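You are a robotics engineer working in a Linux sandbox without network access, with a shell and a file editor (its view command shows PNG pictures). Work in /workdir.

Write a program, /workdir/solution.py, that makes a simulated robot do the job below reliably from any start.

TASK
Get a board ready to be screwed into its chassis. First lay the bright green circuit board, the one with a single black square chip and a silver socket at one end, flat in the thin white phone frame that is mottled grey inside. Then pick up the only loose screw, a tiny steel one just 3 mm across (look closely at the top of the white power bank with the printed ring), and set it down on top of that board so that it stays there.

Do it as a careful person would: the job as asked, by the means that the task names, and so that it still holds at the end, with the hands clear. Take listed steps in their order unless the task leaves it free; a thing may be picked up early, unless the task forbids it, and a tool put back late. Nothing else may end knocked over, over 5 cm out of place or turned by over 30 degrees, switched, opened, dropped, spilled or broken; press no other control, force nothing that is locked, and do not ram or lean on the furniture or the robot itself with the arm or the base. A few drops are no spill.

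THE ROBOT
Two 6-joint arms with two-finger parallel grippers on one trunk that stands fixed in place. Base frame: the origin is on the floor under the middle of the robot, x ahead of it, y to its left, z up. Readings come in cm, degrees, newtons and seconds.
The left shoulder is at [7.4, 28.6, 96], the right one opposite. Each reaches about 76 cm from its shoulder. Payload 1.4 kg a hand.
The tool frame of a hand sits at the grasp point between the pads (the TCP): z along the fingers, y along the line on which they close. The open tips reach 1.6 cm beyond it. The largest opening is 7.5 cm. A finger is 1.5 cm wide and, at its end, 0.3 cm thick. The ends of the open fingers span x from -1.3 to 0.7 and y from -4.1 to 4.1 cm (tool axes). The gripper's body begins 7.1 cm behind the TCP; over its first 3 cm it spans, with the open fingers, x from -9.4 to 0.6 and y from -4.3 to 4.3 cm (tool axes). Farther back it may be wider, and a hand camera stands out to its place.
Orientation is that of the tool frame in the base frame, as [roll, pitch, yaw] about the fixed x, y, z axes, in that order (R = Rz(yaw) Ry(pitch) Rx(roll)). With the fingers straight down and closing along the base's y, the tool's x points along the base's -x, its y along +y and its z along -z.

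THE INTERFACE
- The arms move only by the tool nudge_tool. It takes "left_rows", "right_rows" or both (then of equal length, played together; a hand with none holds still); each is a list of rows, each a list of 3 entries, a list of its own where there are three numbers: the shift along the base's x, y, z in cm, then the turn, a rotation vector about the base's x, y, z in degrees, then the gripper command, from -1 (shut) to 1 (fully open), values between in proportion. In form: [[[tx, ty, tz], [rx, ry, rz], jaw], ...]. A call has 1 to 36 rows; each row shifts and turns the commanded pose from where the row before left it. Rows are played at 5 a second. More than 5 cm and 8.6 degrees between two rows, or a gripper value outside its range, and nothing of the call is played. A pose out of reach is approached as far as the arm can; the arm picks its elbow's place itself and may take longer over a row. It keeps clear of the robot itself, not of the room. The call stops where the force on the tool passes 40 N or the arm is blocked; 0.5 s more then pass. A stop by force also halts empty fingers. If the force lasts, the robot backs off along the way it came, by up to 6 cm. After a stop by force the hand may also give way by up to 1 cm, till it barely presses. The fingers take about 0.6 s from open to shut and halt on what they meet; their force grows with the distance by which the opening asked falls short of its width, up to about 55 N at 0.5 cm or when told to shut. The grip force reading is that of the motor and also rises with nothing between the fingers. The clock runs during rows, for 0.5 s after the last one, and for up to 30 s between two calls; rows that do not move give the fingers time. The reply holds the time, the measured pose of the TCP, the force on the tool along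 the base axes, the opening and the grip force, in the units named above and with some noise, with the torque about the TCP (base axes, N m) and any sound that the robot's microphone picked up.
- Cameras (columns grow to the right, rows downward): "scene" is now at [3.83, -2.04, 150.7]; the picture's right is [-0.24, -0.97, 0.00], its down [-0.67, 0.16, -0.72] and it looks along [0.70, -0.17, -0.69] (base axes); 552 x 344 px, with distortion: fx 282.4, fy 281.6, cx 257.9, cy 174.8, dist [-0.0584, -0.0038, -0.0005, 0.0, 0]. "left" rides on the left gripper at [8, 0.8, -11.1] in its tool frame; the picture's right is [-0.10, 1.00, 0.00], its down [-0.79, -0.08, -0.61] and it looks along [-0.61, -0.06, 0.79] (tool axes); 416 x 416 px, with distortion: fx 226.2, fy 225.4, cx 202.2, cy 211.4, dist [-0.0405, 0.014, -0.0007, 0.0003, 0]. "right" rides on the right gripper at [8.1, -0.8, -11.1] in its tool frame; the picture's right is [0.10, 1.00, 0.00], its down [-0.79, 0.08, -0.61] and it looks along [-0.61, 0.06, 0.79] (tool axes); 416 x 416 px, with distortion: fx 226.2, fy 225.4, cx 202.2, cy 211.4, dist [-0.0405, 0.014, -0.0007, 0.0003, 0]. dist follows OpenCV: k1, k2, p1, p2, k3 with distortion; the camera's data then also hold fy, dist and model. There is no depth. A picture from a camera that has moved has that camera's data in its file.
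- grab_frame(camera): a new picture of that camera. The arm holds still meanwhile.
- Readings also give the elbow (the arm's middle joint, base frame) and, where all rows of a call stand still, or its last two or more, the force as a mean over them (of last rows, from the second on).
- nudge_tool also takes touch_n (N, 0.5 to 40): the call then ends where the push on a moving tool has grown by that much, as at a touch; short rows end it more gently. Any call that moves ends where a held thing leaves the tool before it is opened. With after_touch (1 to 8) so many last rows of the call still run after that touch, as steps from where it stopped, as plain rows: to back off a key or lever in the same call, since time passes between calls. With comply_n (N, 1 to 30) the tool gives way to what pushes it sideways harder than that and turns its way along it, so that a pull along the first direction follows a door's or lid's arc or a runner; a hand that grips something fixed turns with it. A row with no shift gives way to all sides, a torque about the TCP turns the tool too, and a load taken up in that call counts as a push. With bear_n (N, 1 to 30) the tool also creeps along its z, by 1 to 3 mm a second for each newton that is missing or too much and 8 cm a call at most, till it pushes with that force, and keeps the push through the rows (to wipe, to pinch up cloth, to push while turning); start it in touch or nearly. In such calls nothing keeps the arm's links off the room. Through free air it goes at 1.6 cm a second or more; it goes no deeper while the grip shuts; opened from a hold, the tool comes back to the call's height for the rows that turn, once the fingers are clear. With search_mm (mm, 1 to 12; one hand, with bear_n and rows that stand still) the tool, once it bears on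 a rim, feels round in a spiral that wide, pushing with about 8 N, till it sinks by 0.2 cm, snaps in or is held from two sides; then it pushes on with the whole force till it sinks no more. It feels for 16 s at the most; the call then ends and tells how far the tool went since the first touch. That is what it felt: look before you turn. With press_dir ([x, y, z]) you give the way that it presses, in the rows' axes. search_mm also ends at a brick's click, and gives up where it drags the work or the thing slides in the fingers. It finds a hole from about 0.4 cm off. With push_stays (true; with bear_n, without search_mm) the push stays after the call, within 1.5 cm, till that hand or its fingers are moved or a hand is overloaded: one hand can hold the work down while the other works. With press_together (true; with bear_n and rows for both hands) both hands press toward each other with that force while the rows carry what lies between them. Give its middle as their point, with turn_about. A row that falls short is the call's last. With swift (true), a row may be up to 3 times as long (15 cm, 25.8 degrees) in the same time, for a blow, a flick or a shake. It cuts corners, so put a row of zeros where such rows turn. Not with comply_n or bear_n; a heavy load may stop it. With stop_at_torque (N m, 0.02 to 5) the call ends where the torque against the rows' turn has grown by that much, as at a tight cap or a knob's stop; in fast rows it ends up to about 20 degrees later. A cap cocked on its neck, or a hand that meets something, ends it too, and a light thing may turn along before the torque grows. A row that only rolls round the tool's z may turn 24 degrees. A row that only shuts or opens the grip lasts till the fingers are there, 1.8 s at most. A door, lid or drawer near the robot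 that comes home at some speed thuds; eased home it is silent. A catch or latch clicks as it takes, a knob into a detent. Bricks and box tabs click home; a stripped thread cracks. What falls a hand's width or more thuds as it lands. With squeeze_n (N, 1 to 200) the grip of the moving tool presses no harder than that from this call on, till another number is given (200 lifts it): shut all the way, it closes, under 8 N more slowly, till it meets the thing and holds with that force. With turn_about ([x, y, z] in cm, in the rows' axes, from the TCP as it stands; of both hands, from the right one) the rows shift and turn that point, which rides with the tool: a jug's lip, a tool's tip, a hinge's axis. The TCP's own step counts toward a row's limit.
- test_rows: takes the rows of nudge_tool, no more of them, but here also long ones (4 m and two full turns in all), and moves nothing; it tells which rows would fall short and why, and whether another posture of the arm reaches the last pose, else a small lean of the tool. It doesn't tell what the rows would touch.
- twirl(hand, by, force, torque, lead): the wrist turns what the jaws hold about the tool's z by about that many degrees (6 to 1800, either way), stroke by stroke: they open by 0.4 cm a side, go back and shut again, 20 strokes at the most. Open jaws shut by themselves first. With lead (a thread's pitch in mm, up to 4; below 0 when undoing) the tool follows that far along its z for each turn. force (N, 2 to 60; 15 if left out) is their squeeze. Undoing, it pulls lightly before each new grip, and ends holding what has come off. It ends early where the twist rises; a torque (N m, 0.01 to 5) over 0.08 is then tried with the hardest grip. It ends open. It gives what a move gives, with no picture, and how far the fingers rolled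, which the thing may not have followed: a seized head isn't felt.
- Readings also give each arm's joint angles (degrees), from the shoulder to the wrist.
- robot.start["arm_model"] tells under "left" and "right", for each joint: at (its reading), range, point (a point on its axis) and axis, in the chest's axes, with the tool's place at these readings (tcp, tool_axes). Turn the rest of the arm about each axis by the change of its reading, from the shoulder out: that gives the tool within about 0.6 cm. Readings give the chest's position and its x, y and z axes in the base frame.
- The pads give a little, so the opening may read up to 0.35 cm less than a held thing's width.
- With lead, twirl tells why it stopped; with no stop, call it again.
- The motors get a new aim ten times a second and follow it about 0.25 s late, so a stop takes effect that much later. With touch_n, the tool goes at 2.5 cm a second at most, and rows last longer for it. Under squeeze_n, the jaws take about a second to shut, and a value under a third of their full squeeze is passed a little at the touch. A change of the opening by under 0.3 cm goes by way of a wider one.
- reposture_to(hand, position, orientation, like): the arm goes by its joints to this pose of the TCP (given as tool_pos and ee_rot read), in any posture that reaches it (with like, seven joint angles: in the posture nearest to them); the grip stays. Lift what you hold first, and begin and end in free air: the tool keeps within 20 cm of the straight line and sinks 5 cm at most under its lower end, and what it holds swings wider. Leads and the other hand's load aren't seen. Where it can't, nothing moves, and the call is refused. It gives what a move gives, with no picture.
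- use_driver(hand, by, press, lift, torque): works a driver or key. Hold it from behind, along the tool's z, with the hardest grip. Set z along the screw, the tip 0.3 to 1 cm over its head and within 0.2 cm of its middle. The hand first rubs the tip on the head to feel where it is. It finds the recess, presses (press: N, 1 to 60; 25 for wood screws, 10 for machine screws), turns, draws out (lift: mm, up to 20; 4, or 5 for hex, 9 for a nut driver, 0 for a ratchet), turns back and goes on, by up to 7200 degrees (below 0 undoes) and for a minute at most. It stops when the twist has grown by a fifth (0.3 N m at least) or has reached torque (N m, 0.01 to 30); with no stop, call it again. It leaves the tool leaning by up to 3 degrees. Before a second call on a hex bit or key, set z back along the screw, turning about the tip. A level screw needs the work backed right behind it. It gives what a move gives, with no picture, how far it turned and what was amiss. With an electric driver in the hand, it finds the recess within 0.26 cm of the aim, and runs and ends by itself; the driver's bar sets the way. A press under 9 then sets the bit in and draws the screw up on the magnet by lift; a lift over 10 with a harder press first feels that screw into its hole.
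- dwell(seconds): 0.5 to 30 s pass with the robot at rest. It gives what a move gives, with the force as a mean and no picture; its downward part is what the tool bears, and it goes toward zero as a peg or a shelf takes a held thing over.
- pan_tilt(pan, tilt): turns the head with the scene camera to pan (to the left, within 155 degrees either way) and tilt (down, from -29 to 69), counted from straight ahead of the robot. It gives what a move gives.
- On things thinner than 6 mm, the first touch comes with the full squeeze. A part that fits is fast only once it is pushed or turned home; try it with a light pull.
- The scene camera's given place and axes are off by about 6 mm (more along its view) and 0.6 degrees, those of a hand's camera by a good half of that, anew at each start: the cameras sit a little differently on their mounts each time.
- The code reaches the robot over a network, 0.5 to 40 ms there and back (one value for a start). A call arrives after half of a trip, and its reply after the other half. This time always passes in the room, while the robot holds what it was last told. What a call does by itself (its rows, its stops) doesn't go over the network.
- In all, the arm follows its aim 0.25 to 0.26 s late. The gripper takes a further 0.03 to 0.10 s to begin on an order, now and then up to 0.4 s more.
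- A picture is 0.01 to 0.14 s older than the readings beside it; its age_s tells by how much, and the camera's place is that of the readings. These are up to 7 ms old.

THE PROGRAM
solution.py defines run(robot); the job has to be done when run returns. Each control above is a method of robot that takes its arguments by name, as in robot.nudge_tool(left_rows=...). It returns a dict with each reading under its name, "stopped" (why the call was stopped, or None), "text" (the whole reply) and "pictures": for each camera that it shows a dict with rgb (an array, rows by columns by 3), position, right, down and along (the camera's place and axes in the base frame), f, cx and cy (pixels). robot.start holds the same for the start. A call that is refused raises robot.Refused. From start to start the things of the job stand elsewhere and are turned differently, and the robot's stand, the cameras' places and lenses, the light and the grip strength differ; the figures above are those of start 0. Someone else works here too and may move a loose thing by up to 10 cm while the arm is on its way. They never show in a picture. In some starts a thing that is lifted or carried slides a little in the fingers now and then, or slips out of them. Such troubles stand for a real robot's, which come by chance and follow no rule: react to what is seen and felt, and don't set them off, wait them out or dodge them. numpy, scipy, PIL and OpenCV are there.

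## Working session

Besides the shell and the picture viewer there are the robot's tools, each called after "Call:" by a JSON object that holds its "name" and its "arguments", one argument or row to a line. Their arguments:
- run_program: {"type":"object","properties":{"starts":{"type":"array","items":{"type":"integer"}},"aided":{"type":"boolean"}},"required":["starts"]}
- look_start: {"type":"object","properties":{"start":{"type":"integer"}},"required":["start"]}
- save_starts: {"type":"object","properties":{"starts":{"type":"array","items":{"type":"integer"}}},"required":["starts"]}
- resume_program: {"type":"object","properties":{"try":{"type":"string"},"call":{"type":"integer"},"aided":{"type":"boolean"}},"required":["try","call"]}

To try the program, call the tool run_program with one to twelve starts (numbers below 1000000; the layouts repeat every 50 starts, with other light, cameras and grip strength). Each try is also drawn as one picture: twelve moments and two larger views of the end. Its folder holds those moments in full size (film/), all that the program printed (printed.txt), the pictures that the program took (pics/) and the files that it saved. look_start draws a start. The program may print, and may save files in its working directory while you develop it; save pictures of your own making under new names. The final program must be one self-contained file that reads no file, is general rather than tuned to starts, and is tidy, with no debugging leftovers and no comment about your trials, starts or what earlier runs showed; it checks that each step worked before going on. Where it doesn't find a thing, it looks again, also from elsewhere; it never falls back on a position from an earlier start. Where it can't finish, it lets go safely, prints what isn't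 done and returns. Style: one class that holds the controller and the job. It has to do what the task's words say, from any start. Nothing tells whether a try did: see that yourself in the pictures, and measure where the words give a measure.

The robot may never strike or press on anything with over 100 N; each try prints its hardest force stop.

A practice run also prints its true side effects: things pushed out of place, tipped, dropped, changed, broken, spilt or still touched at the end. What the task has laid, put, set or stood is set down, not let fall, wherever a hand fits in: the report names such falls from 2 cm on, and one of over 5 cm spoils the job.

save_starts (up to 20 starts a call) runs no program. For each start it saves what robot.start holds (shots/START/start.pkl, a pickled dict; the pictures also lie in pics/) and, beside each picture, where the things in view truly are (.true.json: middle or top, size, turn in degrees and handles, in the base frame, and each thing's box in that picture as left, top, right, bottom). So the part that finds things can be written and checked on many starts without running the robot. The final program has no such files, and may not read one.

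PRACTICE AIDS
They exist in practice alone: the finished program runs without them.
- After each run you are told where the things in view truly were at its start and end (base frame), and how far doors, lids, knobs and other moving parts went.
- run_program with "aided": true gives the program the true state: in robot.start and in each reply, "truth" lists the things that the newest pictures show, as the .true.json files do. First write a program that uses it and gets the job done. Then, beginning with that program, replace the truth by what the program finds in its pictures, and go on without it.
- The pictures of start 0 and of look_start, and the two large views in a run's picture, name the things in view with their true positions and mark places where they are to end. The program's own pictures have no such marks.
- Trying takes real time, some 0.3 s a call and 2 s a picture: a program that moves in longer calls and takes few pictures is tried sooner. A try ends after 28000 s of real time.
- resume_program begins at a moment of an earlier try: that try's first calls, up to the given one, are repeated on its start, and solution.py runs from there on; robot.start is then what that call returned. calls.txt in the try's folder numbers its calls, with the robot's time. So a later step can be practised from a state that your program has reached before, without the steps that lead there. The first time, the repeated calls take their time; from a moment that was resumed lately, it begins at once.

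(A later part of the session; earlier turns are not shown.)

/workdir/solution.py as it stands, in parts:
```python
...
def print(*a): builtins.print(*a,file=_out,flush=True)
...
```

Call:
{"name": "resume_program", "arguments": {
  "try": "053_start151",
  "call": 168,
  "aided": true
}}

```text
start 151: the program ran to its end; ended at 302 s after 3 calls; force stops 0; side effects: loose screw is still touched; picture: runs/058_start151/film.png
truly, at the start (base frame, cm): charging board middle [37.3, -7.1, 76.3], turned -167.0 degrees; white phone frame middle [53.7, -0.2, 76.3], turned -35.0 degrees; power bank button middle [45.4, 11.9, 77.9], slid to -0.0 (shut 0.0, open 0.2); wireless power bank middle [42.9, 20.0, 76.9], turned 0.0 degrees; red opened phone middle [63.5, 12.0, 76.4], turned -90.0 degrees
truly, at the end (base frame, cm): charging board middle [53.6, 0.0, 76.9], turned 145.0 degrees; white phone frame middle [53.7, -0.2, 76.3], turned -36.0 degrees; wireless power bank middle [42.9, 19.9, 76.9], turned 0.0 degrees; power bank button middle [45.4, 11.8, 77.9], slid to -0.0 (shut 0.0, open 0.2); red opened phone middle [63.5, 12.0, 76.4], turned -90.0 degrees; gold back cover middle [78.0, 20.5, 76.3], turned -4.0 degrees; hot plate power button middle [79.3, 9.8, 79.1], slid to -0.0 (shut 0.0, open 0.2); yellow tester screwdriver middle [75.8, 52.1, 76.9], turned 40.0 degrees; dark grey phone middle [82.0, 38.4, 76.9], turned 13.0 degrees; beige rag middle [84.9, 32.4, 77.0], its own corners [[76.3, 35.9, 76.3], [79.9, 24.7, 76.2], [92.4, 29.5, 76.6], [90.2, 39.7, 76.8]], 73% lying open; hot plate dial middle [78.5, -2.8, 78.8], turned to -50.0 degrees (shut -50.0, open 50.0)
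truly, parts that move: power bank button slides from 0 (shut) to 2 (open) mm: -0 at the start, -0 to -0 on the way, -0 at the end; hot plate dial turns from -50 (shut) to 50 (open) degrees: -50 at the start, -50 to -50 on the way, -50 at the end; charger lid turns from 0 (shut) to 105 (open) degrees: -0 at the start, -0 to -0 on the way, -0 at the end; hot plate power button slides from 0 (shut) to 2 (open) mm: -0 at the start, -0 to -0 on the way, -0 at the end
```

```bash
cd /workdir && cat runs/058*/out.txt | cut -c1-200 | tail -28; python3 tools/picks.py 049 050 052 054 | cut -c1-170
```

```text
left_elbow: [19.89, 26.89, 119.39]
right_tool_pos: [27.04, -41.78, 94.85]
right_ee_rot: [178.4, -0.4, -179.6]
right_ft_force: [0.2, -0.3, 0.0]
right_torque: [0.03, 0.01, -0.06]
right_opening: 7.51
right_finger_force: 0.0
right_joint angles: [-25.5, 3.2, 0.0, 108.5, 69.3, 88.8, -25.9]
right_elbow: [9.21, -31.49, 122.39]
left joints allow a turn about the tool's z of: [120.0, -120.0]
chest position: [0.01, -0.0, 96.01]
chest axes: [[1.0, 0.0, 0.0], [0.0, 1.0, 0.0], [0.0, 0.0, 1.0]]
head pan, tilt: [-4.0, 54.0]
  look#0 left t=302 board[53.6, 0.0, 76.9]/145.0/0
Traceback (most recent call last):
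  File "solution.py", line 1293, in guarded
    try: body(j)
         ~~~~^^^
  File "solution.py", line 1305, in body
    P=np.array([55.6,13.5,76.]); j.travel('right',hand_pose((50,-5,90))); j.travel('right',j.viewpoint('right',P,None,30)); j.look('right')
                                 ~~~~~~~~^^^^^^^^^^^^^^^^^^^^^^^^^^^^^^^
  File "solution.py", line 287, in travel
    require(end is not None, f"the {hand} hand can't reach its goal")
    ~~~~~~~^^^^^^^^^^^^^^^^^^^^^^^^^^^^^^^^^^^^^^^^^^^^^^^^^^^^^^^^^^
  File "solution.py", line 126, in require
    raise RuntimeError(trouble)
RuntimeError: the right hand can't reach its goal

049_start70   l bank L 8 miss [-0.1 -0.1] rise 0.08 pre -0.03 shut 0.01 dxy 0.07 0.01 lag 0.46 op 0.09 3.9 
049_start70   r wood L 14 miss [-0.21 -0.1 ] rise 0.04 pre -0.03 shut -0.01 dxy 0.02 0.04 lag 0.49 op 0.26 9.8 MISS
049_start70   r wood L 14 miss [-0.14  0.11] rise 0.06 pre -0.04 shut 0.01 dxy 0.03 0.01 lag 0.50 op 0.07 5.4 
049_start71   l bank L 8 miss [-0.04  0.16] rise 0.00 pre -0.01 shut -0.01 dxy 0.06 0.01 lag 0.42 op 0.25 7.4 
049_start71   r wood L 8 miss [-0.03 -0.06] rise 0.04 pre 0.00 shut 0.00 dxy 0.06 0.02 lag 0.49 op 0.25 9.2 
049_start71   r wood L 8 miss [-0.05 -0.1 ] rise 0.03 pre 0.01 shut 0.00 dxy 0.14 0.03 lag 0.50 op 0.25 8.4 MISS
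049_start72   l bank L 8 miss [-0.09 -0.06] rise 0.08 pre -0.04 shut -0.01 dxy 0.23 0.02 lag 0.44 op 0.26 10.1 
049_start72   r wood L 14 miss [-0.11 -0.02] rise 0.04 pre -0.02 shut 0.01 dxy 0.12 0.06 lag 0.48 op 0.22 9.6 MISS
049_start72   r wood L 14 miss [0.11 0.06] rise 0.02 pre 0.01 shut 0.00 dxy 0.18 0.01 lag 0.47 op 0.22 18.9 MISS
049_start72   r wood L 0 miss [-0.08 -0.08] rise 0.05 pre -0.01 shut -0.02 dxy 0.03 0.01 lag 0.50 op 0.22 9.2 
049_start72   r wood L 14 miss [0.04 0.04] rise 0.09 pre -0.08 shut 0.02 dxy 0.02 0.02 lag 0.46 op 0.0 57.6 
049_start73   l bank L 8 miss [-0.08  0.07] rise 0.03 pre -0.03 shut 0.00 dxy 0.12 0.04 lag 0.47 op 0.25 8.4 
049_start73   l wood L 8 miss [-0.23 -0.03] rise 0.02 pre 0.01 shut 0.00 dxy 0.07 0.04 lag 0.53 op 0.0 53.7 MISS
049_start73   r wood L 14 miss [-0.17 -0.02] rise 0.05 pre 0.00 shut -0.01 dxy 0.06 0.04 lag 0.58 op 0.23 8.8 MISS
049_start73   r wood L 14 miss [ 0.05 -0.08] rise 0.04 pre -0.01 shut 0.01 dxy 0.08 0.04 lag 0.56 op 0.0 54.0 
049_start76   l bank L 8 miss [-0.12  0.02] rise 0.08 pre -0.05 shut 0.00 dxy 0.09 0.02 lag 0.48 op 0.0 49.9 
049_start76   l wood L 8 miss [-0.  -0.1] rise 0.06 pre -0.03 shut 0.01 dxy 0.18 0.01 lag 0.53 op 0.08 3.9 MISS
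049_start76   r wood L 16 miss [0.06 0.06] rise 0.04 pre 0.02 shut 0.00 dxy 0.20 0.13 lag 0.60 op 0.25 10.9 MISS
049_start77   l bank L 8 miss [-0.12 -0.06] rise 0.10 pre -0.02 shut -0.01 dxy 0.07 0.18 lag 0.57 op 0.03 28.0 
049_start77   r wood L 8 miss [-0.24  0.07] rise 0.09 pre -0.02 shut 0.08 dxy 0.02 0.03 lag 0.58 op 0.06 3.9 MISS
049_start77   r wood L 14 miss [-0.02 -0.14] rise 0.02 pre 0.01 shut -0.02 dxy 0.10 0.01 lag 0.55 op 0.25 10.3 MISS
049_start77   r wood L 14 miss [ 0.06 -0.03] rise 0.06 pre -0.01 shut 0.00 dxy 0.02 0.01 lag 0.57 op 0.25 7.7 MISS
049_start77   r wood L 6 miss [ 0.13 -0.09] rise 0.07 pre -0.16 shut 0.04 dxy 0.13 0.08 lag 0.43 op 0.25 8.8 
049_start77   r wood L 14 miss [-0.02 -0.02] rise 0.00 pre 0.00 shut 0.05 dxy 0.23 0.46 lag 0.45 op 0.0 32.6 
049_start77   r bank L 28 miss [-0.08  0.13] rise 0.07 pre 0.00 shut -0.02 dxy 0.29 0.12 lag 0.65 op 0.0 38.5 MISS
049_start80   l bank L 8 miss [-0.17 -0.  ] rise 0.03 pre -0.03 shut 0.00 dxy 0.08 0.02 lag 0.48 op 0.22 7.1 
049_start80   r wood L 14 miss [-0.04 -0.06] rise 0.05 pre 0.00 shut -0.02 dxy 0.11 0.12 lag 0.56 op 0.25 9.7 MISS
049_start80   r wood L 16 miss [-0.06 -0.03] rise 0.06 pre 0.00 shut 0.00 dxy 0.09 0.13 lag 0.57 op 0.0 35.6 
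049_start81   l bank L 8 miss [-0.05  0.04] rise 0.12 pre -0.06 shut 0.00 dxy 0.03 0.03 lag 0.49 op 0.0 56.3 
049_start81   r wood L 8 miss [-0.09  0.17] rise 0.06 pre 0.02 shut 0.02 dxy 0.03 0.01 lag 0.55 op 0.0 55.5 
049_start81   r wood L ? miss [-0.05 -0.  ] rise 0.04 pre 0.01 shut -0.01 dxy 0.04 0.00 lag 0.51 op 0.06 0.1 
049_start81   r wood L 8 miss [-0.17 -0.03] rise 0.05 pre -0.01 shut 0.00 dxy 0.01 0.04 lag 0.55 op 0.26 10.1 
049_start81   r wood L 8 miss [-0.09  0.04] rise 0.05 pre 0.00 shut -0.01 dxy 0.04 0.03 lag 0.50 op 0.23 9.1 
049_start81   r wood L 14 miss [-0.04  0.06] rise 0.04 pre -0.02 shut -0.01 dxy 0.15 0.03 lag 0.49 op 0.26 10.4 MISS
049_start81   r wood L 14 miss [ 0.14 -0.03] rise 0.04 pre 0.02 shut 0.01 dxy 0.06 0.05 lag 0.53 op 0.26 9.9 MISS
049_start81   r wood L 6 miss [0.03 0.02] rise 0.05 pre 0.01 shut 0.00 dxy 0.19 0.06 lag 0.53 op 0.26 9.4 
050_start82   l bank L ? miss [0.08 0.1 ] rise 0.08 pre -0.02 shut 0.14 dxy 0.12 0.01 lag 0.56 op 0.0 43.7 MISS
050_start82   l bank L 14 miss [ 0.03 -0.12] rise 0.03 pre -0.03 shut 0.00 dxy 0.09 0.06 lag 0.51 op 0.07 7.7 
050_start82   r wood L ? miss [0.02 0.08] rise 0.07 pre 0.02 shut 0.15 dxy 0.04 0.10 lag 0.59 op 0.0 22.2 MISS
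050_start82   r wood L 14 miss [-0.05  0.08] rise 0.09 pre -0.01 shut 0.03 dxy 0.11 0.03 lag 0.59 op 0.0 56.5 
050_start83   l bank L 14 miss [-0.11  0.15] rise 0.03 pre -0.01 shut 0.10 dxy 0.02 0.03 lag 0.48 op 0.06 2.2 
050_start84   l bank L 14 miss [-0.01 -0.02] rise 0.05 pre -0.03 shut 0.01 dxy 0.10 0.09 lag 0.42 op 0.0 58.5 
050_start85   l bank L 14 miss [0.07 0.01] rise 0.02 pre -0.01 shut -0.02 dxy 0.07 0.11 lag 0.42 op 0.25 11.7 MISS
050_start85   l bank L 14 miss [-0.06  0.11] rise 0.04 pre -0.01 shut 0.00 dxy 0.25 0.03 lag 0.44 op 0.0 52.6 
050_start86   r bank L ? miss [-0.1   0.11] rise 0.01 pre 0.02 shut 0.01 dxy 0.19 0.04 lag 0.59 op 0.0 1.9 
050_start86   l bank L 14 miss [-0.15  0.04] rise 0.07 pre -0.04 shut 0.00 dxy 0.05 0.01 lag 0.46 op 0.0 49.8 
050_start87   l bank L 22 miss [-0.07 -0.08] rise 0.08 pre -0.06 shut -0.01 dxy 0.13 0.05 lag 0.54 op 0.0 44.9 MISS
050_start87   l bank L 24 miss [-0.17  0.04] rise 0.00 pre 0.00 shut 0.04 dxy 0.00 0.04 lag 0.73 op 0.0 36.8 MISS
050_start87   l bank L 22 miss [-0.11  0.  ] rise 0.02 pre 0.00 shut 0.08 dxy 0.27 0.16 lag 0.54 op 0.0 44.4 MISS
050_start87   l bank L 22 miss [-0.04  0.15] rise 0.06 pre -0.06 shut 0.00 dxy 0.39 0.02 lag 0.49 op 0.02 22.8 MISS
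050_start87   l bank L 26 miss [-0.05  0.08] rise 0.02 pre -0.03 shut 0.00 dxy 0.45 0.01 lag 0.50 op 0.1 3.7 
050_start87   r wood L 14 miss [0.12 0.19] rise 0.07 pre 0.04 shut -0.02 dxy 0.06 0.04 lag 0.63 op 0.0 32.0 MISS
050_start87   r wood L 14 miss [0.18 0.11] rise 0.04 pre 0.01 shut 0.01 dxy 0.08 0.02 lag 0.58 op 0.0 42.5 
050_start88   l bank L 14 miss [ 0.   -0.02] rise 0.04 pre -0.02 shut -0.01 dxy 0.10 0.00 lag 0.43 op 0.26 8.9 MISS
050_start88   l bank L 14 miss [-0.17 -0.04] rise 0.06 pre -0.04 shut 0.00 dxy 0.17 0.07 lag 0.43 op 0.1 4.8 
050_start89   l bank L 14 miss [-0.01 -0.05] rise 0.03 pre -0.04 shut 0.00 dxy 0.09 0.04 lag 0.45 op 0.05 10.1 
050_start121  l bank L ? miss [ 0.03 -0.06] rise 0.00 pre 0.02 shut 0.18 dxy 0.10 0.19 lag 0.45 op 0.0 34.0 MISS
050_start121  l bank L 14 miss [ 0.02 -0.01] rise 0.02 pre -0.04 shut 0.03 dxy 0.14 0.04 lag 0.40 op 0.0 50.4 
050_start127  l bank L 14 miss [-0.1 -0. ] rise 0.13 pre -0.09 shut 0.02 dxy 0.06 0.10 lag 0.52 op 0.09 4.6 
050_start130  l bank L 14 miss [-0.15 -0.07] rise 0.08 pre 0.00 shut -0.07 dxy 0.01 0.03 lag 0.56 op 0.0 56.6 
052_start87   l bank L 22 miss [-0.1   0.06] rise 0.01 pre 0.01 shut -0.02 dxy 0.06 0.05 lag 0.55 op 0.1 4.3 
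052_start100  l bank L 14 miss [-0.2  -0.08] rise 0.09 pre 0.01 shut -0.03 dxy 0.14 0.25 lag 0.63 op 0.26 8.8 MISS
052_start100  l bank L 14 miss [0.08 0.  ] rise 0.05 pre -0.07 shut 0.06 dxy 0.18 0.22 lag 0.51 op 0.0 55.2 
052_start100  r wood L ? miss [ 0.12 -0.01] rise 0.05 pre -0.01 shut 0.18 dxy 0.01 0.12 lag 0.55 op 0.0 42.3 MISS
052_start100  r wood L 14 miss [0.14 0.13] rise 0.05 pre 0.03 shut 0.00 dxy 0.07 0.05 lag 0.60 op 0.0 46.3 
052_start101  l bank L 14 miss [-0.17  0.17] rise 0.10 pre -0.01 shut -0.01 dxy 0.03 0.01 lag 0.49 op 0.0 55.4 
052_start106  l bank L 14 miss [-0.    0.09] rise 0.04 pre -0.02 shut 0.10 dxy 0.05 0.16 lag 0.48 op 0.0 41.2 MISS
052_start106  l bank L 14 miss [ 0.04 -0.06] rise 0.05 pre -0.01 shut 0.00 dxy 0.06 0.05 lag 0.50 op 0.0 53.2 
052_start106  r wood L 14 miss [-0.24  0.07] rise 0.03 pre -0.01 shut 0.00 dxy 0.02 0.02 lag 0.50 op 0.24 9.7 MISS
052_start106  r wood L 14 miss [-0.29  0.06] rise 0.02 pre -0.01 shut 0.00 dxy 0.03 0.01 lag 0.49 op 0.06 9.3 
052_start107  l bank L 14 miss [-0.08 -0.03] rise 0.05 pre -0.01 shut 0.01 dxy 0.09 0.02 lag 0.55 op 0.11 3.1 
052_start107  r wood L 14 miss [0.01 0.19] rise 0.05 pre 0.02 shut 0.05 dxy 0.07 0.14 lag 0.60 op 0.0 31.7 MISS
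052_start107  r wood L 14 miss [-0.26 -0.04] rise 0.04 pre -0.01 shut 0.01 dxy 0.03 0.02 lag 0.56 op 0.0 55.2 
052_start109  l bank L 14 miss [-0.06  0.01] rise 0.04 pre -0.01 shut 0.04 dxy 0.07 0.02 lag 0.47 op 0.0 51.9 
052_start110  l bank L ? miss [0.06 0.01] rise 0.10 pre -0.03 shut 0.17 dxy 0.04 0.14 lag 0.58 op 0.0 0.1 MISS
052_start110  l bank L 14 miss [ 0.02 -0.1 ] rise 0.10 pre -0.04 shut 0.00 dxy 0.13 0.03 lag 0.57 op 0.0 53.0 
052_start110  r wood L 14 miss [ 0.14 -0.1 ] rise 0.05 pre 0.02 shut -0.04 dxy 0.17 0.03 lag 0.62 op 0.03 19.5 MISS
052_start110  r wood L 14 miss [-0.    0.15] rise 0.03 pre -0.01 shut 0.03 dxy 0.13 0.09 lag 0.57 op 0.0 53.0 
052_start111  l bank L 14 miss [-0.1  -0.07] rise 0.05 pre -0.03 shut -0.01 dxy 0.21 0.09 lag 0.43 op 0.0 59.0 
052_start114  l bank L 14 miss [-0.08 -0.03] rise 0.07 pre 0.01 shut 0.00 dxy 0.16 0.02 lag 0.50 op 0.26 7.6 MISS
052_start114  l bank L 14 miss [-0.09 -0.01] rise 0.06 pre -0.04 shut -0.01 dxy 0.21 0.03 lag 0.43 op 0.0 55.3 
052_start117  l bank L 14 miss [-0.17  0.04] rise 0.06 pre -0.03 shut 0.00 dxy 0.18 0.08 lag 0.48 op 0.06 9.0 
052_start120  l bank L 14 miss [-0.03  0.09] rise 0.05 pre -0.05 shut -0.01 dxy 0.07 0.02 lag 0.43 op 0.09 4.8 
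052_start131  l bank L 14 miss [-0.23 -0.04] rise 0.06 pre -0.01 shut 0.01 dxy 0.15 0.03 lag 0.49 op 0.06 9.1 
054_start151  l bank L ? miss [-0.21 -0.19] rise 0.07 pre -0.06 shut 0.18 dxy 0.26 0.10 lag 0.41 op 0.0 42.2 MISS
054_start151  l bank L 14 miss [-0.07  0.08] rise 0.09 pre -0.02 shut 0.02 dxy 0.08 0.12 lag 0.47 op 0.0 44.4 
054_start154  l bank L 14 miss [-0.18 -0.  ] rise 0.06 pre -0.04 shut 0.03 dxy 0.18 0.03 lag 0.52 op 0.0 36.5 
054_start154  l wood L 14 miss [-0.17 -0.05] rise 0.09 pre -0.06 shut -0.03 dxy 0.08 0.13 lag 0.56 op 0.24 12.6 MISS
054_start154  l wood L 12 miss [-0.14 -0.13] rise 0.05 pre -0.01 shut 0.01 dxy 0.25 0.14 lag 0.57 op 0.24 7.2 
054_start154  r wood L 18 miss [0.04 0.07] rise 0.03 pre 0.00 shut 0.03 dxy 0.09 0.04 lag 0.59 op 0.0 29.9 MISS
054_start154  r wood L ? miss [0.01 0.03] rise 0.06 pre 0.10 shut 0.24 dxy 0.14 0.22 lag 0.71 op 0.0 12.8 MISS
054_start154  r wood L ? miss [0.12 0.1 ] rise 0.04 pre 0.00 shut 0.00 dxy 0.15 0.24 lag 0.59 op 0.07 0.0 
054_start154  r wood L 14 miss [0.08 0.12] rise 0.05 pre 0.03 shut -0.03 dxy 0.11 0.11 lag 0.62 op 0.25 10.8 MISS
054_start154  r wood L 14 miss [-0.08 -0.06] rise 0.09 pre -0.02 shut 0.01 dxy 0.15 0.19 lag 0.60 op 0.24 10.5 
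054_start154  l wood L 16 miss [-0.1  -0.05] rise 0.07 pre 0.00 shut 0.01 dxy 0.09 0.01 lag 0.63 op 0.21 9.9 
```

```bash
cd /workdir && grep -n "set_jaw\|squeeze" /tmp/t[0-9].py /tmp/t1[0-7].py | cut -c1-210 | head -50; cat /tmp/t17.py | head -60; ls -la /tmp/t*.py | awk '{print $8,$9}' | tr '\n' ' '
```

```text
/tmp/t2.py:3:    j.set_jaw(h,WIDEST_OPENING)
/tmp/t3.py:13:    j.set_jaw(h,3.0)
/tmp/t3.py:16:    j.set_jaw(h,0.9); j.look(h)
/tmp/t3.py:24:    j.set_jaw(h,1.7); j.look(h); j.arms[h].load=None; j.lift(h,3); j.look(h)
/tmp/t3.py:38:        except RuntimeError as e: print('TROUBLE',e); j.arms[h].load=None; j.lift(h,3); j.set_jaw(h,7.5); j.travel(h,resting_pose(c+[5,0,3],0,34)); S=j.screw_on_bank(j.look(h))
/tmp/t3.py:43:    except RuntimeError as e: print('TROUBLE',e); j.arms[h].load=None; P=np.r_[j.where(h)[:2,3],76]; j.set_jaw(h,2); j.lift(h,3)
/tmp/t4.py:10:    j.set_jaw(h,4); S=find()
/tmp/t4.py:23:        j.set_jaw(h,4)
/tmp/t4.py:26:        j.set_jaw(h,0.9); mode=n%4; R=[]; t0=j.state['clock']
/tmp/t4.py:28:        if mode==0: j.set_jaw(h,0,squeeze_n=4)
/tmp/t4.py:29:        if mode==1: j.set_jaw(h,0,squeeze_n=1.5); g(); j.set_jaw(h,0,squeeze_n=6)
/tmp/t4.py:30:        if mode==2: j.set_jaw(h,0.45,squeeze_n=200); g(); j.set_jaw(h,0.06)
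/tmp/t4.py:32:            rows=[[[0,0,0],[0,0,0],2*o/7.5-1] for o in np.linspace(.85,.04,14)]; j.state=j.robot.nudge_tool(left_rows=rows,squeeze_n=200); a.jaw=rows[-1][2]
/tmp/t4.py:40:        w=j.where(h)[:3,3]; j.set_jaw(h,1.7); j.lift(h,3); j.screw=np.r_[w[:2],77.8]
/tmp/t6.py:36:        j.set_jaw(h,3,squeeze_n=200)
/tmp/t6.py:40:        j.set_jaw(h,0.9); g()
/tmp/t6.py:43:                j.set_jaw(h,o); g()
/tmp/t6.py:45:        else: j.set_jaw(h,0,squeeze_n=8); g()
/tmp/t6.py:54:        w=j.where(h)[:3,3]; j.set_jaw(h,1.7); a.load=None; j.lift(h,3); j.screw=np.r_[w[:2],77.8]
/tmp/t6.py:60:      except RuntimeError as e: print('TROUBLE',e); a.load=None; j.set_jaw(h,3); t=refind()
/tmp/t7.py:8:            j.set_jaw(h,.9,squeeze_n=200); j.set_jaw(h,o); R.append(G())
/tmp/t7.py:10:    j.set_jaw(h,7.5); j.find_screw(); j.inspect(h,BANK)
/tmp/t7.py:22:        j.set_jaw(h,3)
/tmp/t7.py:26:            j.set_jaw(h,.9)
/tmp/t7.py:28:            j.set_jaw(h,.21); R.append(G()+'(%.2f %.2f %.2f)'%tuple(apply(inverse(z0),j.reading(h)[:3,3])))
/tmp/t7.py:38:        j.set_jaw(h,1.7); j.lift(h,3); t=j.truth.get('tiny loose screw')
/tmp/t7.py:41:        print('TROUBLE',e); a.load=None; j.rise(h); j.set_jaw(h,3); j.find_screw(); j.inspect(h,BANK)
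/tmp/t9.py:30:        j.set_jaw(h,3); j.tilts.clear()
/tmp/t9.py:34:            j.set_jaw(h,.9); j.set_jaw(h,.2); R.append(G())
/tmp/t9.py:42:        else: j.look(h); j.set_jaw(h,1.5); j.lift(h,3)
/tmp/t9.py:47:        j.set_jaw(h,1.5); a.load=None; j.rise(h); j.find_screw(); j.park(other_hand(h))
/tmp/t10.py:31:        j.set_jaw(h,3); j.tilts.clear()
/tmp/t10.py:34:        j.set_jaw(h,.9); z1=j.reading(h)
/tmp/t10.py:35:        try: j.set_jaw(h,0,squeeze_n=8)
/tmp/t10.py:45:        w2=j.where(h)[:3,3]; j.screw=np.r_[w2[:2],76]; a.load=SCREW; j.release(h); j.set_jaw(h,3)
/tmp/t10.py:56:        j.set_jaw(h,1.5); a.load=None; j.rise(h); j.find_screw(); j.park(other_hand(h))
/tmp/t11.py:7:        T=resting_pose(P,j.bearing(h,P),lean); j.set_jaw(h,3); j.travel(h,j.above(h,T,3))
/tmp/t11.py:21:            j.set_jaw(h,.9); d1=D(); o=j.state[h+'_opening']; j.set_jaw(h,0,squeeze_n=8)
/tmp/t11.py:22:            print('SHUT',h[0],'up %.2f'%(z1-z0)[2,3],k,d1,o,D()); j.lift(h,1.2); j.set_jaw(h,3)
/tmp/t12.py:7:        T=resting_pose(P,j.bearing(h,P),lean); j.set_jaw(h,3); j.travel(h,j.above(h,T,3))
/tmp/t12.py:14:                z1=j.reading(h); j.set_jaw(h,.9); j.set_jaw(h,0,squeeze_n=8); R.append(apply(inverse(z1),j.reading(h)[:3,3])); j.set_jaw(h,3)
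/tmp/t13.py:11:    def set_jaw(s,h,o,**k):
/tmp/t13.py:12:        try: super().set_jaw(h,o,**k)
/tmp/t13.py:20:    j.tilt=None; j.set_jaw(h,3)
/tmp/t14.py:13:    j.tilt=j.tpos=None; j.set_jaw(h,3)
/tmp/t14.py:39:        j.set_jaw(h,3); T=j.approach(h,rp(j.screw,yaw,lean,x),(3,),sight)
/tmp/t14.py:41:            T=j.land(h,T,(.15,.15),.8,lambda:sight(True)); j.set_jaw(h,.9)
/tmp/t14.py:43:            j.lift(h,1.2); j.set_jaw(h,3)
/tmp/t14.py:46:        try: j.set_jaw(h,0,squeeze_n=sq)
/tmp/t15.py:16:    def set_jaw(s,h,o,**k):
N=13
def closeup(j,h):
    j.tilt=j.tpos=None
    for k in range(2):
        y=j.bearing(h,j.screw); P=apply(pose(j.screw,(0,0,y)),(7-1.5*k,0,0)); P[2]=j.screw[2]+1.0
        for t,z in ((FRAME,77.6),(BANK,78.8)):
            if min(distance_outside(t,j.places[t.name],s*P+(1-s)*j.screw) for s in (1,.7,.4))<3: P[2]=max(P[2],z)
        for lean in range(34-8*k,48,3):
            T=resting_pose(P,y,lean)
            if j.reaches(h,T): break
        j.travel(h,raised(T,2.5)); j.travel(h,T); j.look(h); j.close=len(j.log)-1; j.rise(h,80)
        if j.tilt is not None: return
def pick(j,hand,lean,turn):
    st=SimpleNamespace(cost=0,yaw=j.bearing(hand,j.screw)+turn,lean=lean)
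    while not j.reaches(hand,resting_pose(j.screw,st.yaw,st.lean),3) and st.lean<40: st.lean+=2
    j.stance=lambda *a:st
    try: j.pick_screw(hand,0)
    finally: del j.stance
    return st
def body(j):
    j.get_ready(); j.survey(); rng=np.random.default_rng(int(j.places['board'][0,3]*100))
    j.find_screw(); j.bare_view=SimpleNamespace(name='left'); bad=0; j.tilt=0; j.close=-1; S0=j.screw.copy()
    bx=j.places['power bank'][0,3]
    G=np.array([(x,y,76.) for x in np.arange(bx-7,bx+2,1.5) for y in range(-44,4,2)])
    gap=np.min([distance_outside(t,j.places[t.name],G+[d,0,0]) for t in (BANK,FRAME,BOARD) for d in (0,4)],0)
    for n in range(N):
      h='left' if j.support or j.screw[1]>-3 else 'right'; a=j.arms[h]
      score=np.minimum(gap,7)-.5*np.array([max(0,j.stretch(h,g)-46) for g in G])-.05*np.array([j.stretch('right',g) for g in G]); home=G[score.argmax()] if n>5 else S0+[-.5,0,0]
      XO[0]=.17; j.note=''; was=j.tilt; R=['CYCLE',h[0],'bank' if j.support else 'wood','was',j.tilt,'c#%d'%j.close]; S=j.screw.copy()
      try:
        try:
            if was: XO[0]=.22; st=pick(j,h,0,0)
            else: XO[0]=rng.choice([.08,.17]); st=pick(j,h,rng.choice([13,16,19]),0)
            XO[0]=.17
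        except RuntimeError as e:
            R+=[j.note,'FAIL',str(e)[-22:].replace(' ','_')]; a.load=None; j.rise(h,80); w2=S
        else:
            R+=[j.note,'#%d'%len(j.log)]; j.tilt=None; j.look(h); R+=['held',j.tilt]
            try:
                y=j.bearing(h,home)
                if was:
                    L=46; T=resting_pose(home,y,L); j.travel(h,raised(T,3.2)); j.look(h); R+=['put',L,j.tilt]; j.land(h,T,(2.5,2.5),1.6)
                else:
                    L=rng.choice([14,30,44]); T=resting_pose(home,y,L); R+=['put',L]; j.travel(h,raised(T,2.5)); j.land(h,T,(2.5,2.5),1.6)
            except RuntimeError as e: R.append('SLIP' if 'left the' in str(e) else 'ERR '+str(e))
            w2=j.where(h)[:3,3]; a.load=SCREW; j.release(h); place(j,w2); j.rise(h,80)
        try:
            j.tpos=None; j.travel(h,resting_pose(j.screw+[2,0,4],j.bearing(h,j.screw),24)); v=j.look(h)
            if j.tpos is not None and np.linalg.norm((j.tpos-w2)[:2])>2.5: place(j,j.tpos)
            j.sight_screw(v,False)
        except RuntimeError:
            try:
                j.find_screw(); h=j.nearer_hand(j.screw); j.park(other_hand(h))
            except RuntimeError: print(*R,'LOST'); break
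        j.park(other_hand(h)); closeup(j,h)
        print(*R,'-> tilt',j.tilt,'c#%d'%j.close,'off %.1f'%np.linalg.norm((j.screw-w2)[:2]))
      except RuntimeError as e:
        print(*R,'TROUBLE',e); bad+=1
        if bad>2: break
        a.load=None; j.rise(h); j.find_screw(); h=j.nearer_hand(j.screw); j.park(other_hand(h)); closeup(j,h)
15:58 /tmp/t.py 18:33 /tmp/t1.py 00:31 /tmp/t10.py 01:01 /tmp/t11.py 01:10 /tmp/t12.py 01:54 /tmp/t13.py 02:23 /tmp/t14.py 03:45 /tmp/t15.py 04:22 /tmp/t16.py 04:42 /tmp/t17.py 05:16 /tmp/t18.py 07:06 /tmp/t19.py 18:56 /tmp/t2.py 08:01 /tmp/t20.py 08:06 /tmp/t21.py 08:16 /tmp/t22.py 19:14 /tmp/t3.py 19:36 /tmp/t4.py 03:10 /tmp/t5.py 20:25 /tmp/t6.py 20:39 /tmp/t7.py 21:36 /tmp/t8.py 00:00 /tmp/t9.py 
```

```bash
cd /workdir && cat > /tmp/t23.py <<'EOF'
def run(robot):
    s=robot.start
    print({k:s[k] for k in s if k.startswith('left_')}); print([ (t['name'],t['centre'],t.get('tilt')) for t in s.get('truth',[]) if 'screw' in t['name']])
EOF
cp /tmp/t23.py solution.py; grep -n "PICKED" -B3 -A2 runs/054_start154/out.txt | head -8 | cut -c1-160; grep -n " 21[0-9]\.[0-9] s" runs/054_start154/calls.txt
```

```text
97-    landed miss [ 0.16 -0.05  0.1 ] [-0.8  0.2  0.1] l true [53.14 16.48 78.05] lag [ 0.2  -0.12  0.56] [-0.1 -0.7 -0.1] F [5.0, -1.3, 4.5] op 3.02 0.0  210.
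98-    jaw 0.9 l true [53.19 16.65 78.01] lag [0.26 0.05 0.52] [ 0.3 -0.8  0. ] F [-0.6, 0.48, 2.05] op 0.92 0.2  212.5
99-    jaw 0.0 l true [53.21 16.63 78.04] lag [0.27 0.03 0.55] [ 0.2 -0.9  0. ] F [0.25, 0.06, 1.43] op 0.0 36.5  213.8
100:    PICKED lean 14 l true [53.21 16.63 78.04] lag [0.27 0.03 0.55] [ 0.2 -0.9  0. ] F [0.25, 0.06, 1.43] op 0.0 36.5  213.8
101-    jaw 0.7 l true [53.19 16.57 78.05] lag [ 0.25 -0.03  0.56] [ 0.2 -0.9  0. ] F [-2.31, 0.96, 1.24] op 0.6 0.1  215.1
102-  look#21 left t=219 board[68.4, -3.3, 76.9]/-17.0/0
--
164-    landed miss [-0.01 -0.05  0.72] [-0.1 -0.3 -0.4] l true [56.74 30.5  76.87] lag [ 0.22 -0.11  0.62] [ 0.  -0.4 -0.1] F [5.0, 1.1, 1.5] op 3.07 0.4  301.
111:111 210.2 s nudge_tool
112:112 210.2 s grab_frame
113:113 212.5 s nudge_tool
114:114 213.8 s nudge_tool
115:115 215.1 s nudge_tool
116:116 217.1 s nudge_tool
117:117 219.2 s nudge_tool
118:118 219.2 s grab_frame
```

Call:
{"name": "resume_program", "arguments": {
  "try": "053_start151",
  "call": 178,
  "aided": true
}}

```text
start 151: the program ran to its end; ended at 319 s after 0 calls; force stops 0; side effects: loose screw tipped; loose screw on the floor; repair board is still touched; loose screw was dropped, not set down; picture: runs/059_start151/film.png
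truly, at the start (base frame, cm): charging board middle [37.3, -7.1, 76.3], turned -167.0 degrees; white phone frame middle [53.7, -0.2, 76.3], turned -35.0 degrees; power bank button middle [45.4, 11.9, 77.9], slid to -0.0 (shut 0.0, open 0.2); wireless power bank middle [42.9, 20.0, 76.9], turned 0.0 degrees; red opened phone middle [63.5, 12.0, 76.4], turned -90.0 degrees
truly, at the end (base frame, cm): charging board middle [53.5, 0.0, 76.9], turned 145.0 degrees; white phone frame middle [53.8, -0.2, 76.3], turned -36.0 degrees; power bank button middle [45.4, 11.8, 77.9], slid to -0.0 (shut 0.0, open 0.2); red opened phone middle [63.5, 12.0, 76.4], turned -90.0 degrees; wireless power bank middle [42.9, 19.9, 76.9], turned 0.0 degrees; hot plate power button middle [79.3, 9.8, 79.1], slid to -0.0 (shut 0.0, open 0.2); gold back cover middle [78.0, 20.5, 76.3], turned -4.0 degrees; screen hot plate middle [85.0, 3.0, 79.6], turned -90.0 degrees; battery charger middle [82.5, -20.0, 77.4], turned -90.0 degrees; charger lid middle [83.7, -19.9, 79.3], turned to -0.0 degrees (shut 0.0, open 105.0)
truly, parts that move: power bank button slides from 0 (shut) to 2 (open) mm: -0 at the start, -0 to -0 on the way, -0 at the end; hot plate power button slides from 0 (shut) to 2 (open) mm: -0 at the start, -0 to -0 on the way, -0 at the end; hot plate dial turns from -50 (shut) to 50 (open) degrees: -50 at the start, -50 to -50 on the way, -50 at the end; charger lid turns from 0 (shut) to 105 (open) degrees: -0 at the start, -0 to -0 on the way, -0 at the end
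{'left_tool_pos': [51.29, 0.15, 79.22], 'left_ee_rot': [-179.7, 19.7, 146.7], 'left_ft_force': [-7.2, 5.2, 1.5], 'left_torque': [0.03, 0.03, -0.01], 'left_opening': 0.0, 'left_finger_force': 43.2, 'left_joint angles': [33.3, 62.9, 0.0, 51.6, 45.8, 89.7, 0.0], 'left_elbow': [27.29, 15.99, 107.99]}
[]
```

Call:
{"name": "resume_program", "arguments": {
  "try": "054_start154",
  "call": 114,
  "aided": true
}}

```text
start 154: the program ran to its end; ended at 214 s after 0 calls; force stops 0; side effects: loose screw tipped; picture: runs/060_start154/film.png
truly, at the start (base frame, cm): charging board middle [53.5, -16.9, 76.3], turned -58.0 degrees; white phone frame middle [62.5, -3.6, 76.3], turned -16.0 degrees; wireless power bank middle [52.9, 15.0, 76.9], turned 0.0 degrees; power bank button middle [55.4, 6.9, 77.9], slid to -0.0 (shut 0.0, open 0.2)
truly, at the end (base frame, cm): charging board middle [68.4, -3.3, 76.9], turned -17.0 degrees; white phone frame middle [69.5, -3.8, 76.3], turned -17.0 degrees; wireless power bank middle [52.8, 14.9, 76.9], turned 0.0 degrees; power bank button middle [55.3, 6.8, 77.9], slid to -0.0 (shut 0.0, open 0.2); red opened phone middle [73.5, 7.0, 76.4], turned -90.0 degrees; gold back cover middle [88.0, 15.5, 76.3], turned -4.0 degrees; hot plate power button middle [89.3, 4.8, 79.1], slid to -0.0 (shut 0.0, open 0.2); yellow tester screwdriver middle [85.8, 47.1, 76.9], turned 40.0 degrees; dark grey phone middle [92.0, 33.4, 76.9], turned 13.0 degrees; beige rag middle [94.9, 27.3, 77.0], its own corners [[86.3, 30.9, 76.3], [89.9, 19.7, 76.2], [102.4, 24.5, 76.6], [100.2, 34.7, 76.8]], 73% lying open; hot plate dial middle [88.5, -7.8, 78.8], turned to -50.0 degrees (shut -50.0, open 50.0)
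truly, parts that move: power bank button slides from 0 (shut) to 2 (open) mm: -0 at the start, -0 to -0 on the way, -0 at the end; hot plate dial turns from -50 (shut) to 50 (open) degrees: -50 at the start, -50 to -50 on the way, -50 at the end; charger lid turns from 0 (shut) to 105 (open) degrees: -0 at the start, -0 to -0 on the way, -0 at the end; alcohol spray bottle trigger turns from 0 (shut) to 20 (open) degrees: -0 at the start, -0 to -0 on the way, -0 at the end; hot plate power button slides from 0 (shut) to 2 (open) mm: -0 at the start, -0 to -0 on the way, -0 at the end
{'left_tool_pos': [52.83, 16.84, 79.67], 'left_ee_rot': [-175.9, 15.2, 165.6], 'left_ft_force': [-0.8, -0.6, 1.7], 'left_mean force': [0.17, -0.26, 1.47], 'left_torque': [0.06, 0.02, 0.02], 'left_opening': 0.0, 'left_finger_force': 36.6, 'left_joint angles': [14.3, 51.9, 0.0, 71.0, 41.9, 85.9, -0.1], 'left_elbow': [28.09, 24.38, 112.31]}
[('yellow tester screwdriver', [85.8, 47.1, 76.9], 0)]
```

```bash
cd /workdir && sed -n 28,62p /tmp/t14.py | cut -c1-260; grep -l "sq" runs/0[2-4]*/out.txt | sed 's/_start.*//' | uniq -c; grep -h "CYCLE" runs/03[5-9]*/out.txt runs/04*/out.txt | grep " sq" | head -5 | cut -c1-250
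```

```text
        m=(j.where(h)-T)[:2,3]; u=T[:2,1]/np.linalg.norm(T[:2,1]); return np.array([m@[u[1],-u[0]],m@u])
    off=int(rng.integers(len(CFG)))
    for n in range(N):
      lean,x,press,sq=CFG[(n+off)%len(CFG)]; R=['CYCLE','bank' if j.support else 'wood','was',j.tilt,'cfg',lean,x,press,sq]
      try:
        yaw=j.bearing(h,j.screw)
        def sight(touching=False):
            if touching: j.play(h,[j.swung(h,j.reading(h),-j.stretch(h,j.screw)*np.radians(press)-1e-6)])
            v=j.look(h); S=j.sight_screw(v,touching)
            if not touching: r=v.camera[:3,3]-S; S=S+.27*r*[1,1,0]/r[2]
            return rp(S,yaw,lean,x)
        j.set_jaw(h,3); T=j.approach(h,rp(j.screw,yaw,lean,x),(3,),sight)
        for k in range(3):
            T=j.land(h,T,(.15,.15),.8,lambda:sight(True)); j.set_jaw(h,.9)
            if j.is_over(h,T,(.2,.2)): break
            j.lift(h,1.2); j.set_jaw(h,3)
        else: require(False,'creep')
        m0=M(T); z0=j.reading(h); S=j.screw.copy(); R+=['#%d'%len(j.log),'x %.2f y %.2f'%(x+m0[0],m0[1])]
        try: j.set_jaw(h,0,squeeze_n=sq)
        except RuntimeError as e: R.append('STOP')
        R+=['d %.2f %.2f %.2f'%(*(M(T)-m0),(j.reading(h)-z0)[2,3]),G()]
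        if 'thud' in j.state['text']: R.append('THUD')
        a.load=SCREW; w=j.where(h)[:3,3]; b=j.places['power bank']; sg=np.sign(yaw_of(b))
        P=apply(b,(rng.uniform(-1,3)*sg,rng.uniform(-1,1),1.8) if not j.support else (rng.uniform(-3,0)*sg,sg*8.5,0))
        l2=min(lean+int(rng.choice(DL)),46)
        while not j.reaches(h,resting_pose(P,j.bearing(h,P),l2),6) and l2>10: l2-=2
        try:
            j.rise(h); j.look(h); R.append('up '+G())
            T=resting_pose(P,j.bearing(h,P),l2); j.travel(h,raised(T,2.5+1.2*(P[2]<77))); j.land(h,T,(1.5,1.5),1.2); R.append('put %d '%l2+G())
        except RuntimeError as e: R.append('SLIP' if 'left the' in str(e) else 'ERR '+str(e))
        w2=j.where(h)[:3,3]; a.load=SCREW; j.release(h); place(j,w2); j.rise(h,80); check(j,h)
        if j.tpos is not None and np.linalg.norm((j.tpos-w2)[:2])>2: place(j,j.tpos)
        try: j.travel(h,resting_pose(j.screw+[0,0,3.5],j.bearing(h,j.screw),10)); j.sight_screw(j.look(h),False)
        except RuntimeError:
            try:
      5 runs/039
```

```bash
cd /workdir && for r in 050 052; do for d in runs/${r}_*; do echo -n "$(basename $d) "; grep -m4 "jaw 0.0" $d/out.txt | head -2 | sed 's/.* op //' | awk '{printf "%s/%s  ",$1,$2}'; grep PICKED $d/out.txt | sed 's/.*lean [0-9]* \(.\).* op /\1 /' | awk '{printf "| %s %s/%s ",$1,$2,$3}'; echo; done; done
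```

```text
050_start121 0.0/0.0  0.0/0.0  | l 0.0/50.4 
050_start127 0.0/0.0  0.0/0.1  | l 0.09/4.6 
050_start130 0.0/0.2  0.0/0.0  | l 0.0/56.6 
050_start131 0.0/0.1  0.0/0.1  
050_start82 0.0/0.1  0.0/11.8  | l 0.07/7.7 | r 0.0/56.5 
050_start83 0.0/0.0  0.0/10.6  | l 0.06/2.2 
050_start84 0.0/0.0  0.0/45.4  | l 0.0/58.5 
050_start85 0.0/0.1  0.04/0.2  | l 0.25/11.7 | l 0.0/52.6 
050_start86 0.0/0.1  0.0/0.1  | l 0.0/49.8 
050_start87 0.0/14.0  0.0/0.0  | l 0.0/44.9 | l 0.0/36.8 | l 0.0/44.4 | l 0.02/22.8 | l 0.1/3.7 | r 0.0/32.0 | r 0.0/42.5 
050_start88 0.0/0.0  0.0/10.2  | l 0.26/8.9 | l 0.1/4.8 
050_start89 0.0/0.1  0.0/0.0  | l 0.05/10.1 
052_start100 0.0/0.1  0.0/0.1  | l 0.26/8.8 | l 0.0/55.2 | r 0.0/46.3 
052_start101 0.0/0.1  0.0/0.0  | l 0.0/55.4 
052_start106 0.0/0.0  0.0/10.0  | l 0.0/41.2 | l 0.0/53.2 | r 0.24/9.7 | r 0.06/9.3 
052_start107 0.0/0.1  0.0/0.0  | l 0.11/3.1 | r 0.0/31.7 | r 0.0/55.2 
052_start109 0.0/0.0  0.0/0.1  | l 0.0/51.9 
052_start110 0.0/0.0  0.0/10.1  | l 0.0/53.0 | r 0.03/19.5 | r 0.0/53.0 
052_start111 0.0/0.1  0.0/11.4  | l 0.0/59.0 
052_start114 0.0/0.0  0.08/0.1  | l 0.26/7.6 | l 0.0/55.3 
052_start117 0.0/0.0  0.0/0.0  | l 0.06/9.0 
052_start120 0.0/0.1  0.0/10.9  | l 0.09/4.8 
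052_start131 0.0/0.0  0.0/0.0  | l 0.06/9.1 
052_start87 0.0/14.0  0.0/0.0  | l 0.1/4.3 
```

```bash
cd /workdir && sed -n 1,12p /tmp/t7.py | cut -c1-200; for f in $(grep -l "EMPTY\|empty" runs/0[0-3]*/out.txt | head -4); do echo $f; grep -h "EMPTY\|empty" $f | head -4 | cut -c1-250; done; grep "jaw 0.0" runs/054_start154/out.txt | head -2 | cut -c1-170; grep -h "^CYCLE\|^MODE\|^mode" runs/01[0-9]*/out.txt | head -12 | cut -c1-200
```

```text
def body(j):
    j.get_ready(); j.survey(); h='right' if j.places['power bank'][1,3]<12.5 else 'left'; a=j.arms[h]
    rng=np.random.default_rng(int(j.places['board'][0,3]*100))
    G=lambda:'%.2f/%.0f'%(j.state[h+'_opening'],j.state[h+'_finger_force'])
    for o in (.24,.2,.17,.14,.11):
        R=[]
        for k in range(4):
            j.set_jaw(h,.9,squeeze_n=200); j.set_jaw(h,o); R.append(G())
        print('AIR',h,o,*R)
    j.set_jaw(h,7.5); j.find_screw(); j.inspect(h,BANK)
    for n in range(18):
      try:
runs/039_start13/out.txt
EMPTY [(0.0, 38.3), (0.0, 36.1)]
runs/039_start19/out.txt
EMPTY [(0.0, 42.9), (0.0, 39.4)]
runs/039_start24/out.txt
EMPTY [(0.0, 42.2), (0.0, 37.9)]
runs/039_start25/out.txt
EMPTY [(0.0, 40.6), (0.0, 36.6)]
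    jaw 0.0 l true [31.88 10.67 92.29] lag [0.02 0.03 0.  ] [ 0.  -0.   0.1] F [0.16, -0.05, -0.02] op 0.0 0.1  5.6
    jaw 0.0 r true [ 33.9  -20.04  94.4 ] lag [ 0.01 -0.01  0.  ] [ 0.  0. -0.] F [0.07, -0.07, -0.04] op 0.0 0.1  12.9
```

```bash
cd /workdir && grep -h "^AIR" runs/0[0-3]*/out.txt | head -20; grep -rn "EMPTY" /tmp/t14.py /tmp/t13.py | cut -c1-250; grep -h "EMPTY" runs/0*/out.txt | head -20;  grep -h "CYCLE" runs/039*/out.txt | head -40 | cut -c1-200
```

```text
AIR left 0.24 0.33/0 0.30/0 0.25/0 0.25/0
AIR left 0.2 0.15/0 0.23/0 0.25/0 0.23/0
AIR left 0.17 0.25/0 0.25/0 0.17/0 0.12/0
AIR left 0.14 0.00/42 0.00/43 0.00/42 0.00/42
AIR left 0.11 0.00/42 0.00/42 0.00/42 0.00/42
AIR left 0.24 0.32/0 0.29/0 0.18/0 0.18/0
AIR left 0.2 0.29/0 0.29/0 0.29/0 0.18/0
AIR left 0.17 0.11/0 0.18/0 0.07/0 0.14/0
AIR left 0.14 0.00/45 0.00/44 0.00/45 0.00/44
AIR left 0.11 0.00/45 0.00/44 0.00/45 0.00/45
AIR right 0.24 0.32/0 0.28/0 0.32/0 0.29/0
AIR right 0.2 0.14/0 0.20/0 0.20/0 0.19/0
AIR right 0.17 0.14/0 0.17/0 0.10/0 0.16/0
AIR right 0.14 0.00/37 0.00/38 0.00/39 0.00/39
AIR right 0.11 0.00/39 0.00/39 0.00/38 0.00/39
AIR left 0.24 0.23/0 0.34/0 0.34/0 0.34/0
AIR left 0.2 0.13/0 0.10/0 0.26/0 0.21/0
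AIR left 0.17 0.18/0 0.16/0 0.23/0 0.10/0
AIR left 0.14 0.00/42 0.00/44 0.00/44 0.00/44
AIR left 0.11 0.00/44 0.00/44 0.00/45 0.00/44
/tmp/t14.py:24:    j.get_ready(); j.survey(); rng=np.random.default_rng(int(j.places['board'][0,3]*100)); print('EMPTY',[(a.shut_opening,a.shut_force) for a in j.arms.values()])
/tmp/t13.py:29:    j.get_ready(); j.survey(); rng=np.random.default_rng(int(j.places['board'][0,3]*100)); print('EMPTY',[(a.shut_opening,a.shut_force) for a in j.arms.values()])
EMPTY [(0.0, 38.3), (0.0, 36.1)]
EMPTY [(0.0, 42.9), (0.0, 39.4)]
EMPTY [(0.0, 42.2), (0.0, 37.9)]
EMPTY [(0.0, 40.6), (0.0, 36.6)]
EMPTY [(0.0, 42.4), (0.0, 42.0)]
EMPTY [(0.0, 43.0), (0.0, 41.1)]
EMPTY [(0.0, 38.3), (0.0, 36.1)]
EMPTY [(0.0, 42.9), (0.0, 39.4)]
EMPTY [(0.0, 42.2), (0.0, 37.9)]
EMPTY [(0.0, 40.6), (0.0, 40.4)]
EMPTY [(0.0, 42.4), (0.0, 42.0)]
EMPTY [(0.0, 43.0), (0.0, 41.1)]
EMPTY [(0.0, 38.3), (0.0, 36.1)]
EMPTY [(0.0, 42.9), (0.0, 39.4)]
EMPTY [(0.0, 42.2), (0.0, 37.9)]
EMPTY [(0.0, 42.4), (0.0, 42.0)]
EMPTY [(0.0, 43.2), (0.0, 40.5)]
EMPTY [(0.0, 43.0), (0.0, 41.1)]
CYCLE 0 bank was 0 TROUBLE the screw is no longer where it was
CYCLE 1 bank was 116 l0.72,-0.12 l-0.05,-0.18 TROUBLE the screw is no longer where it was
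CYCLE 2 bank was 116 l0.70,-0.13 TROUBLE the screw is no longer where it was
CYCLE 3 bank was 116 l0.70,-0.21 TROUBLE the screw is no longer where it was
```

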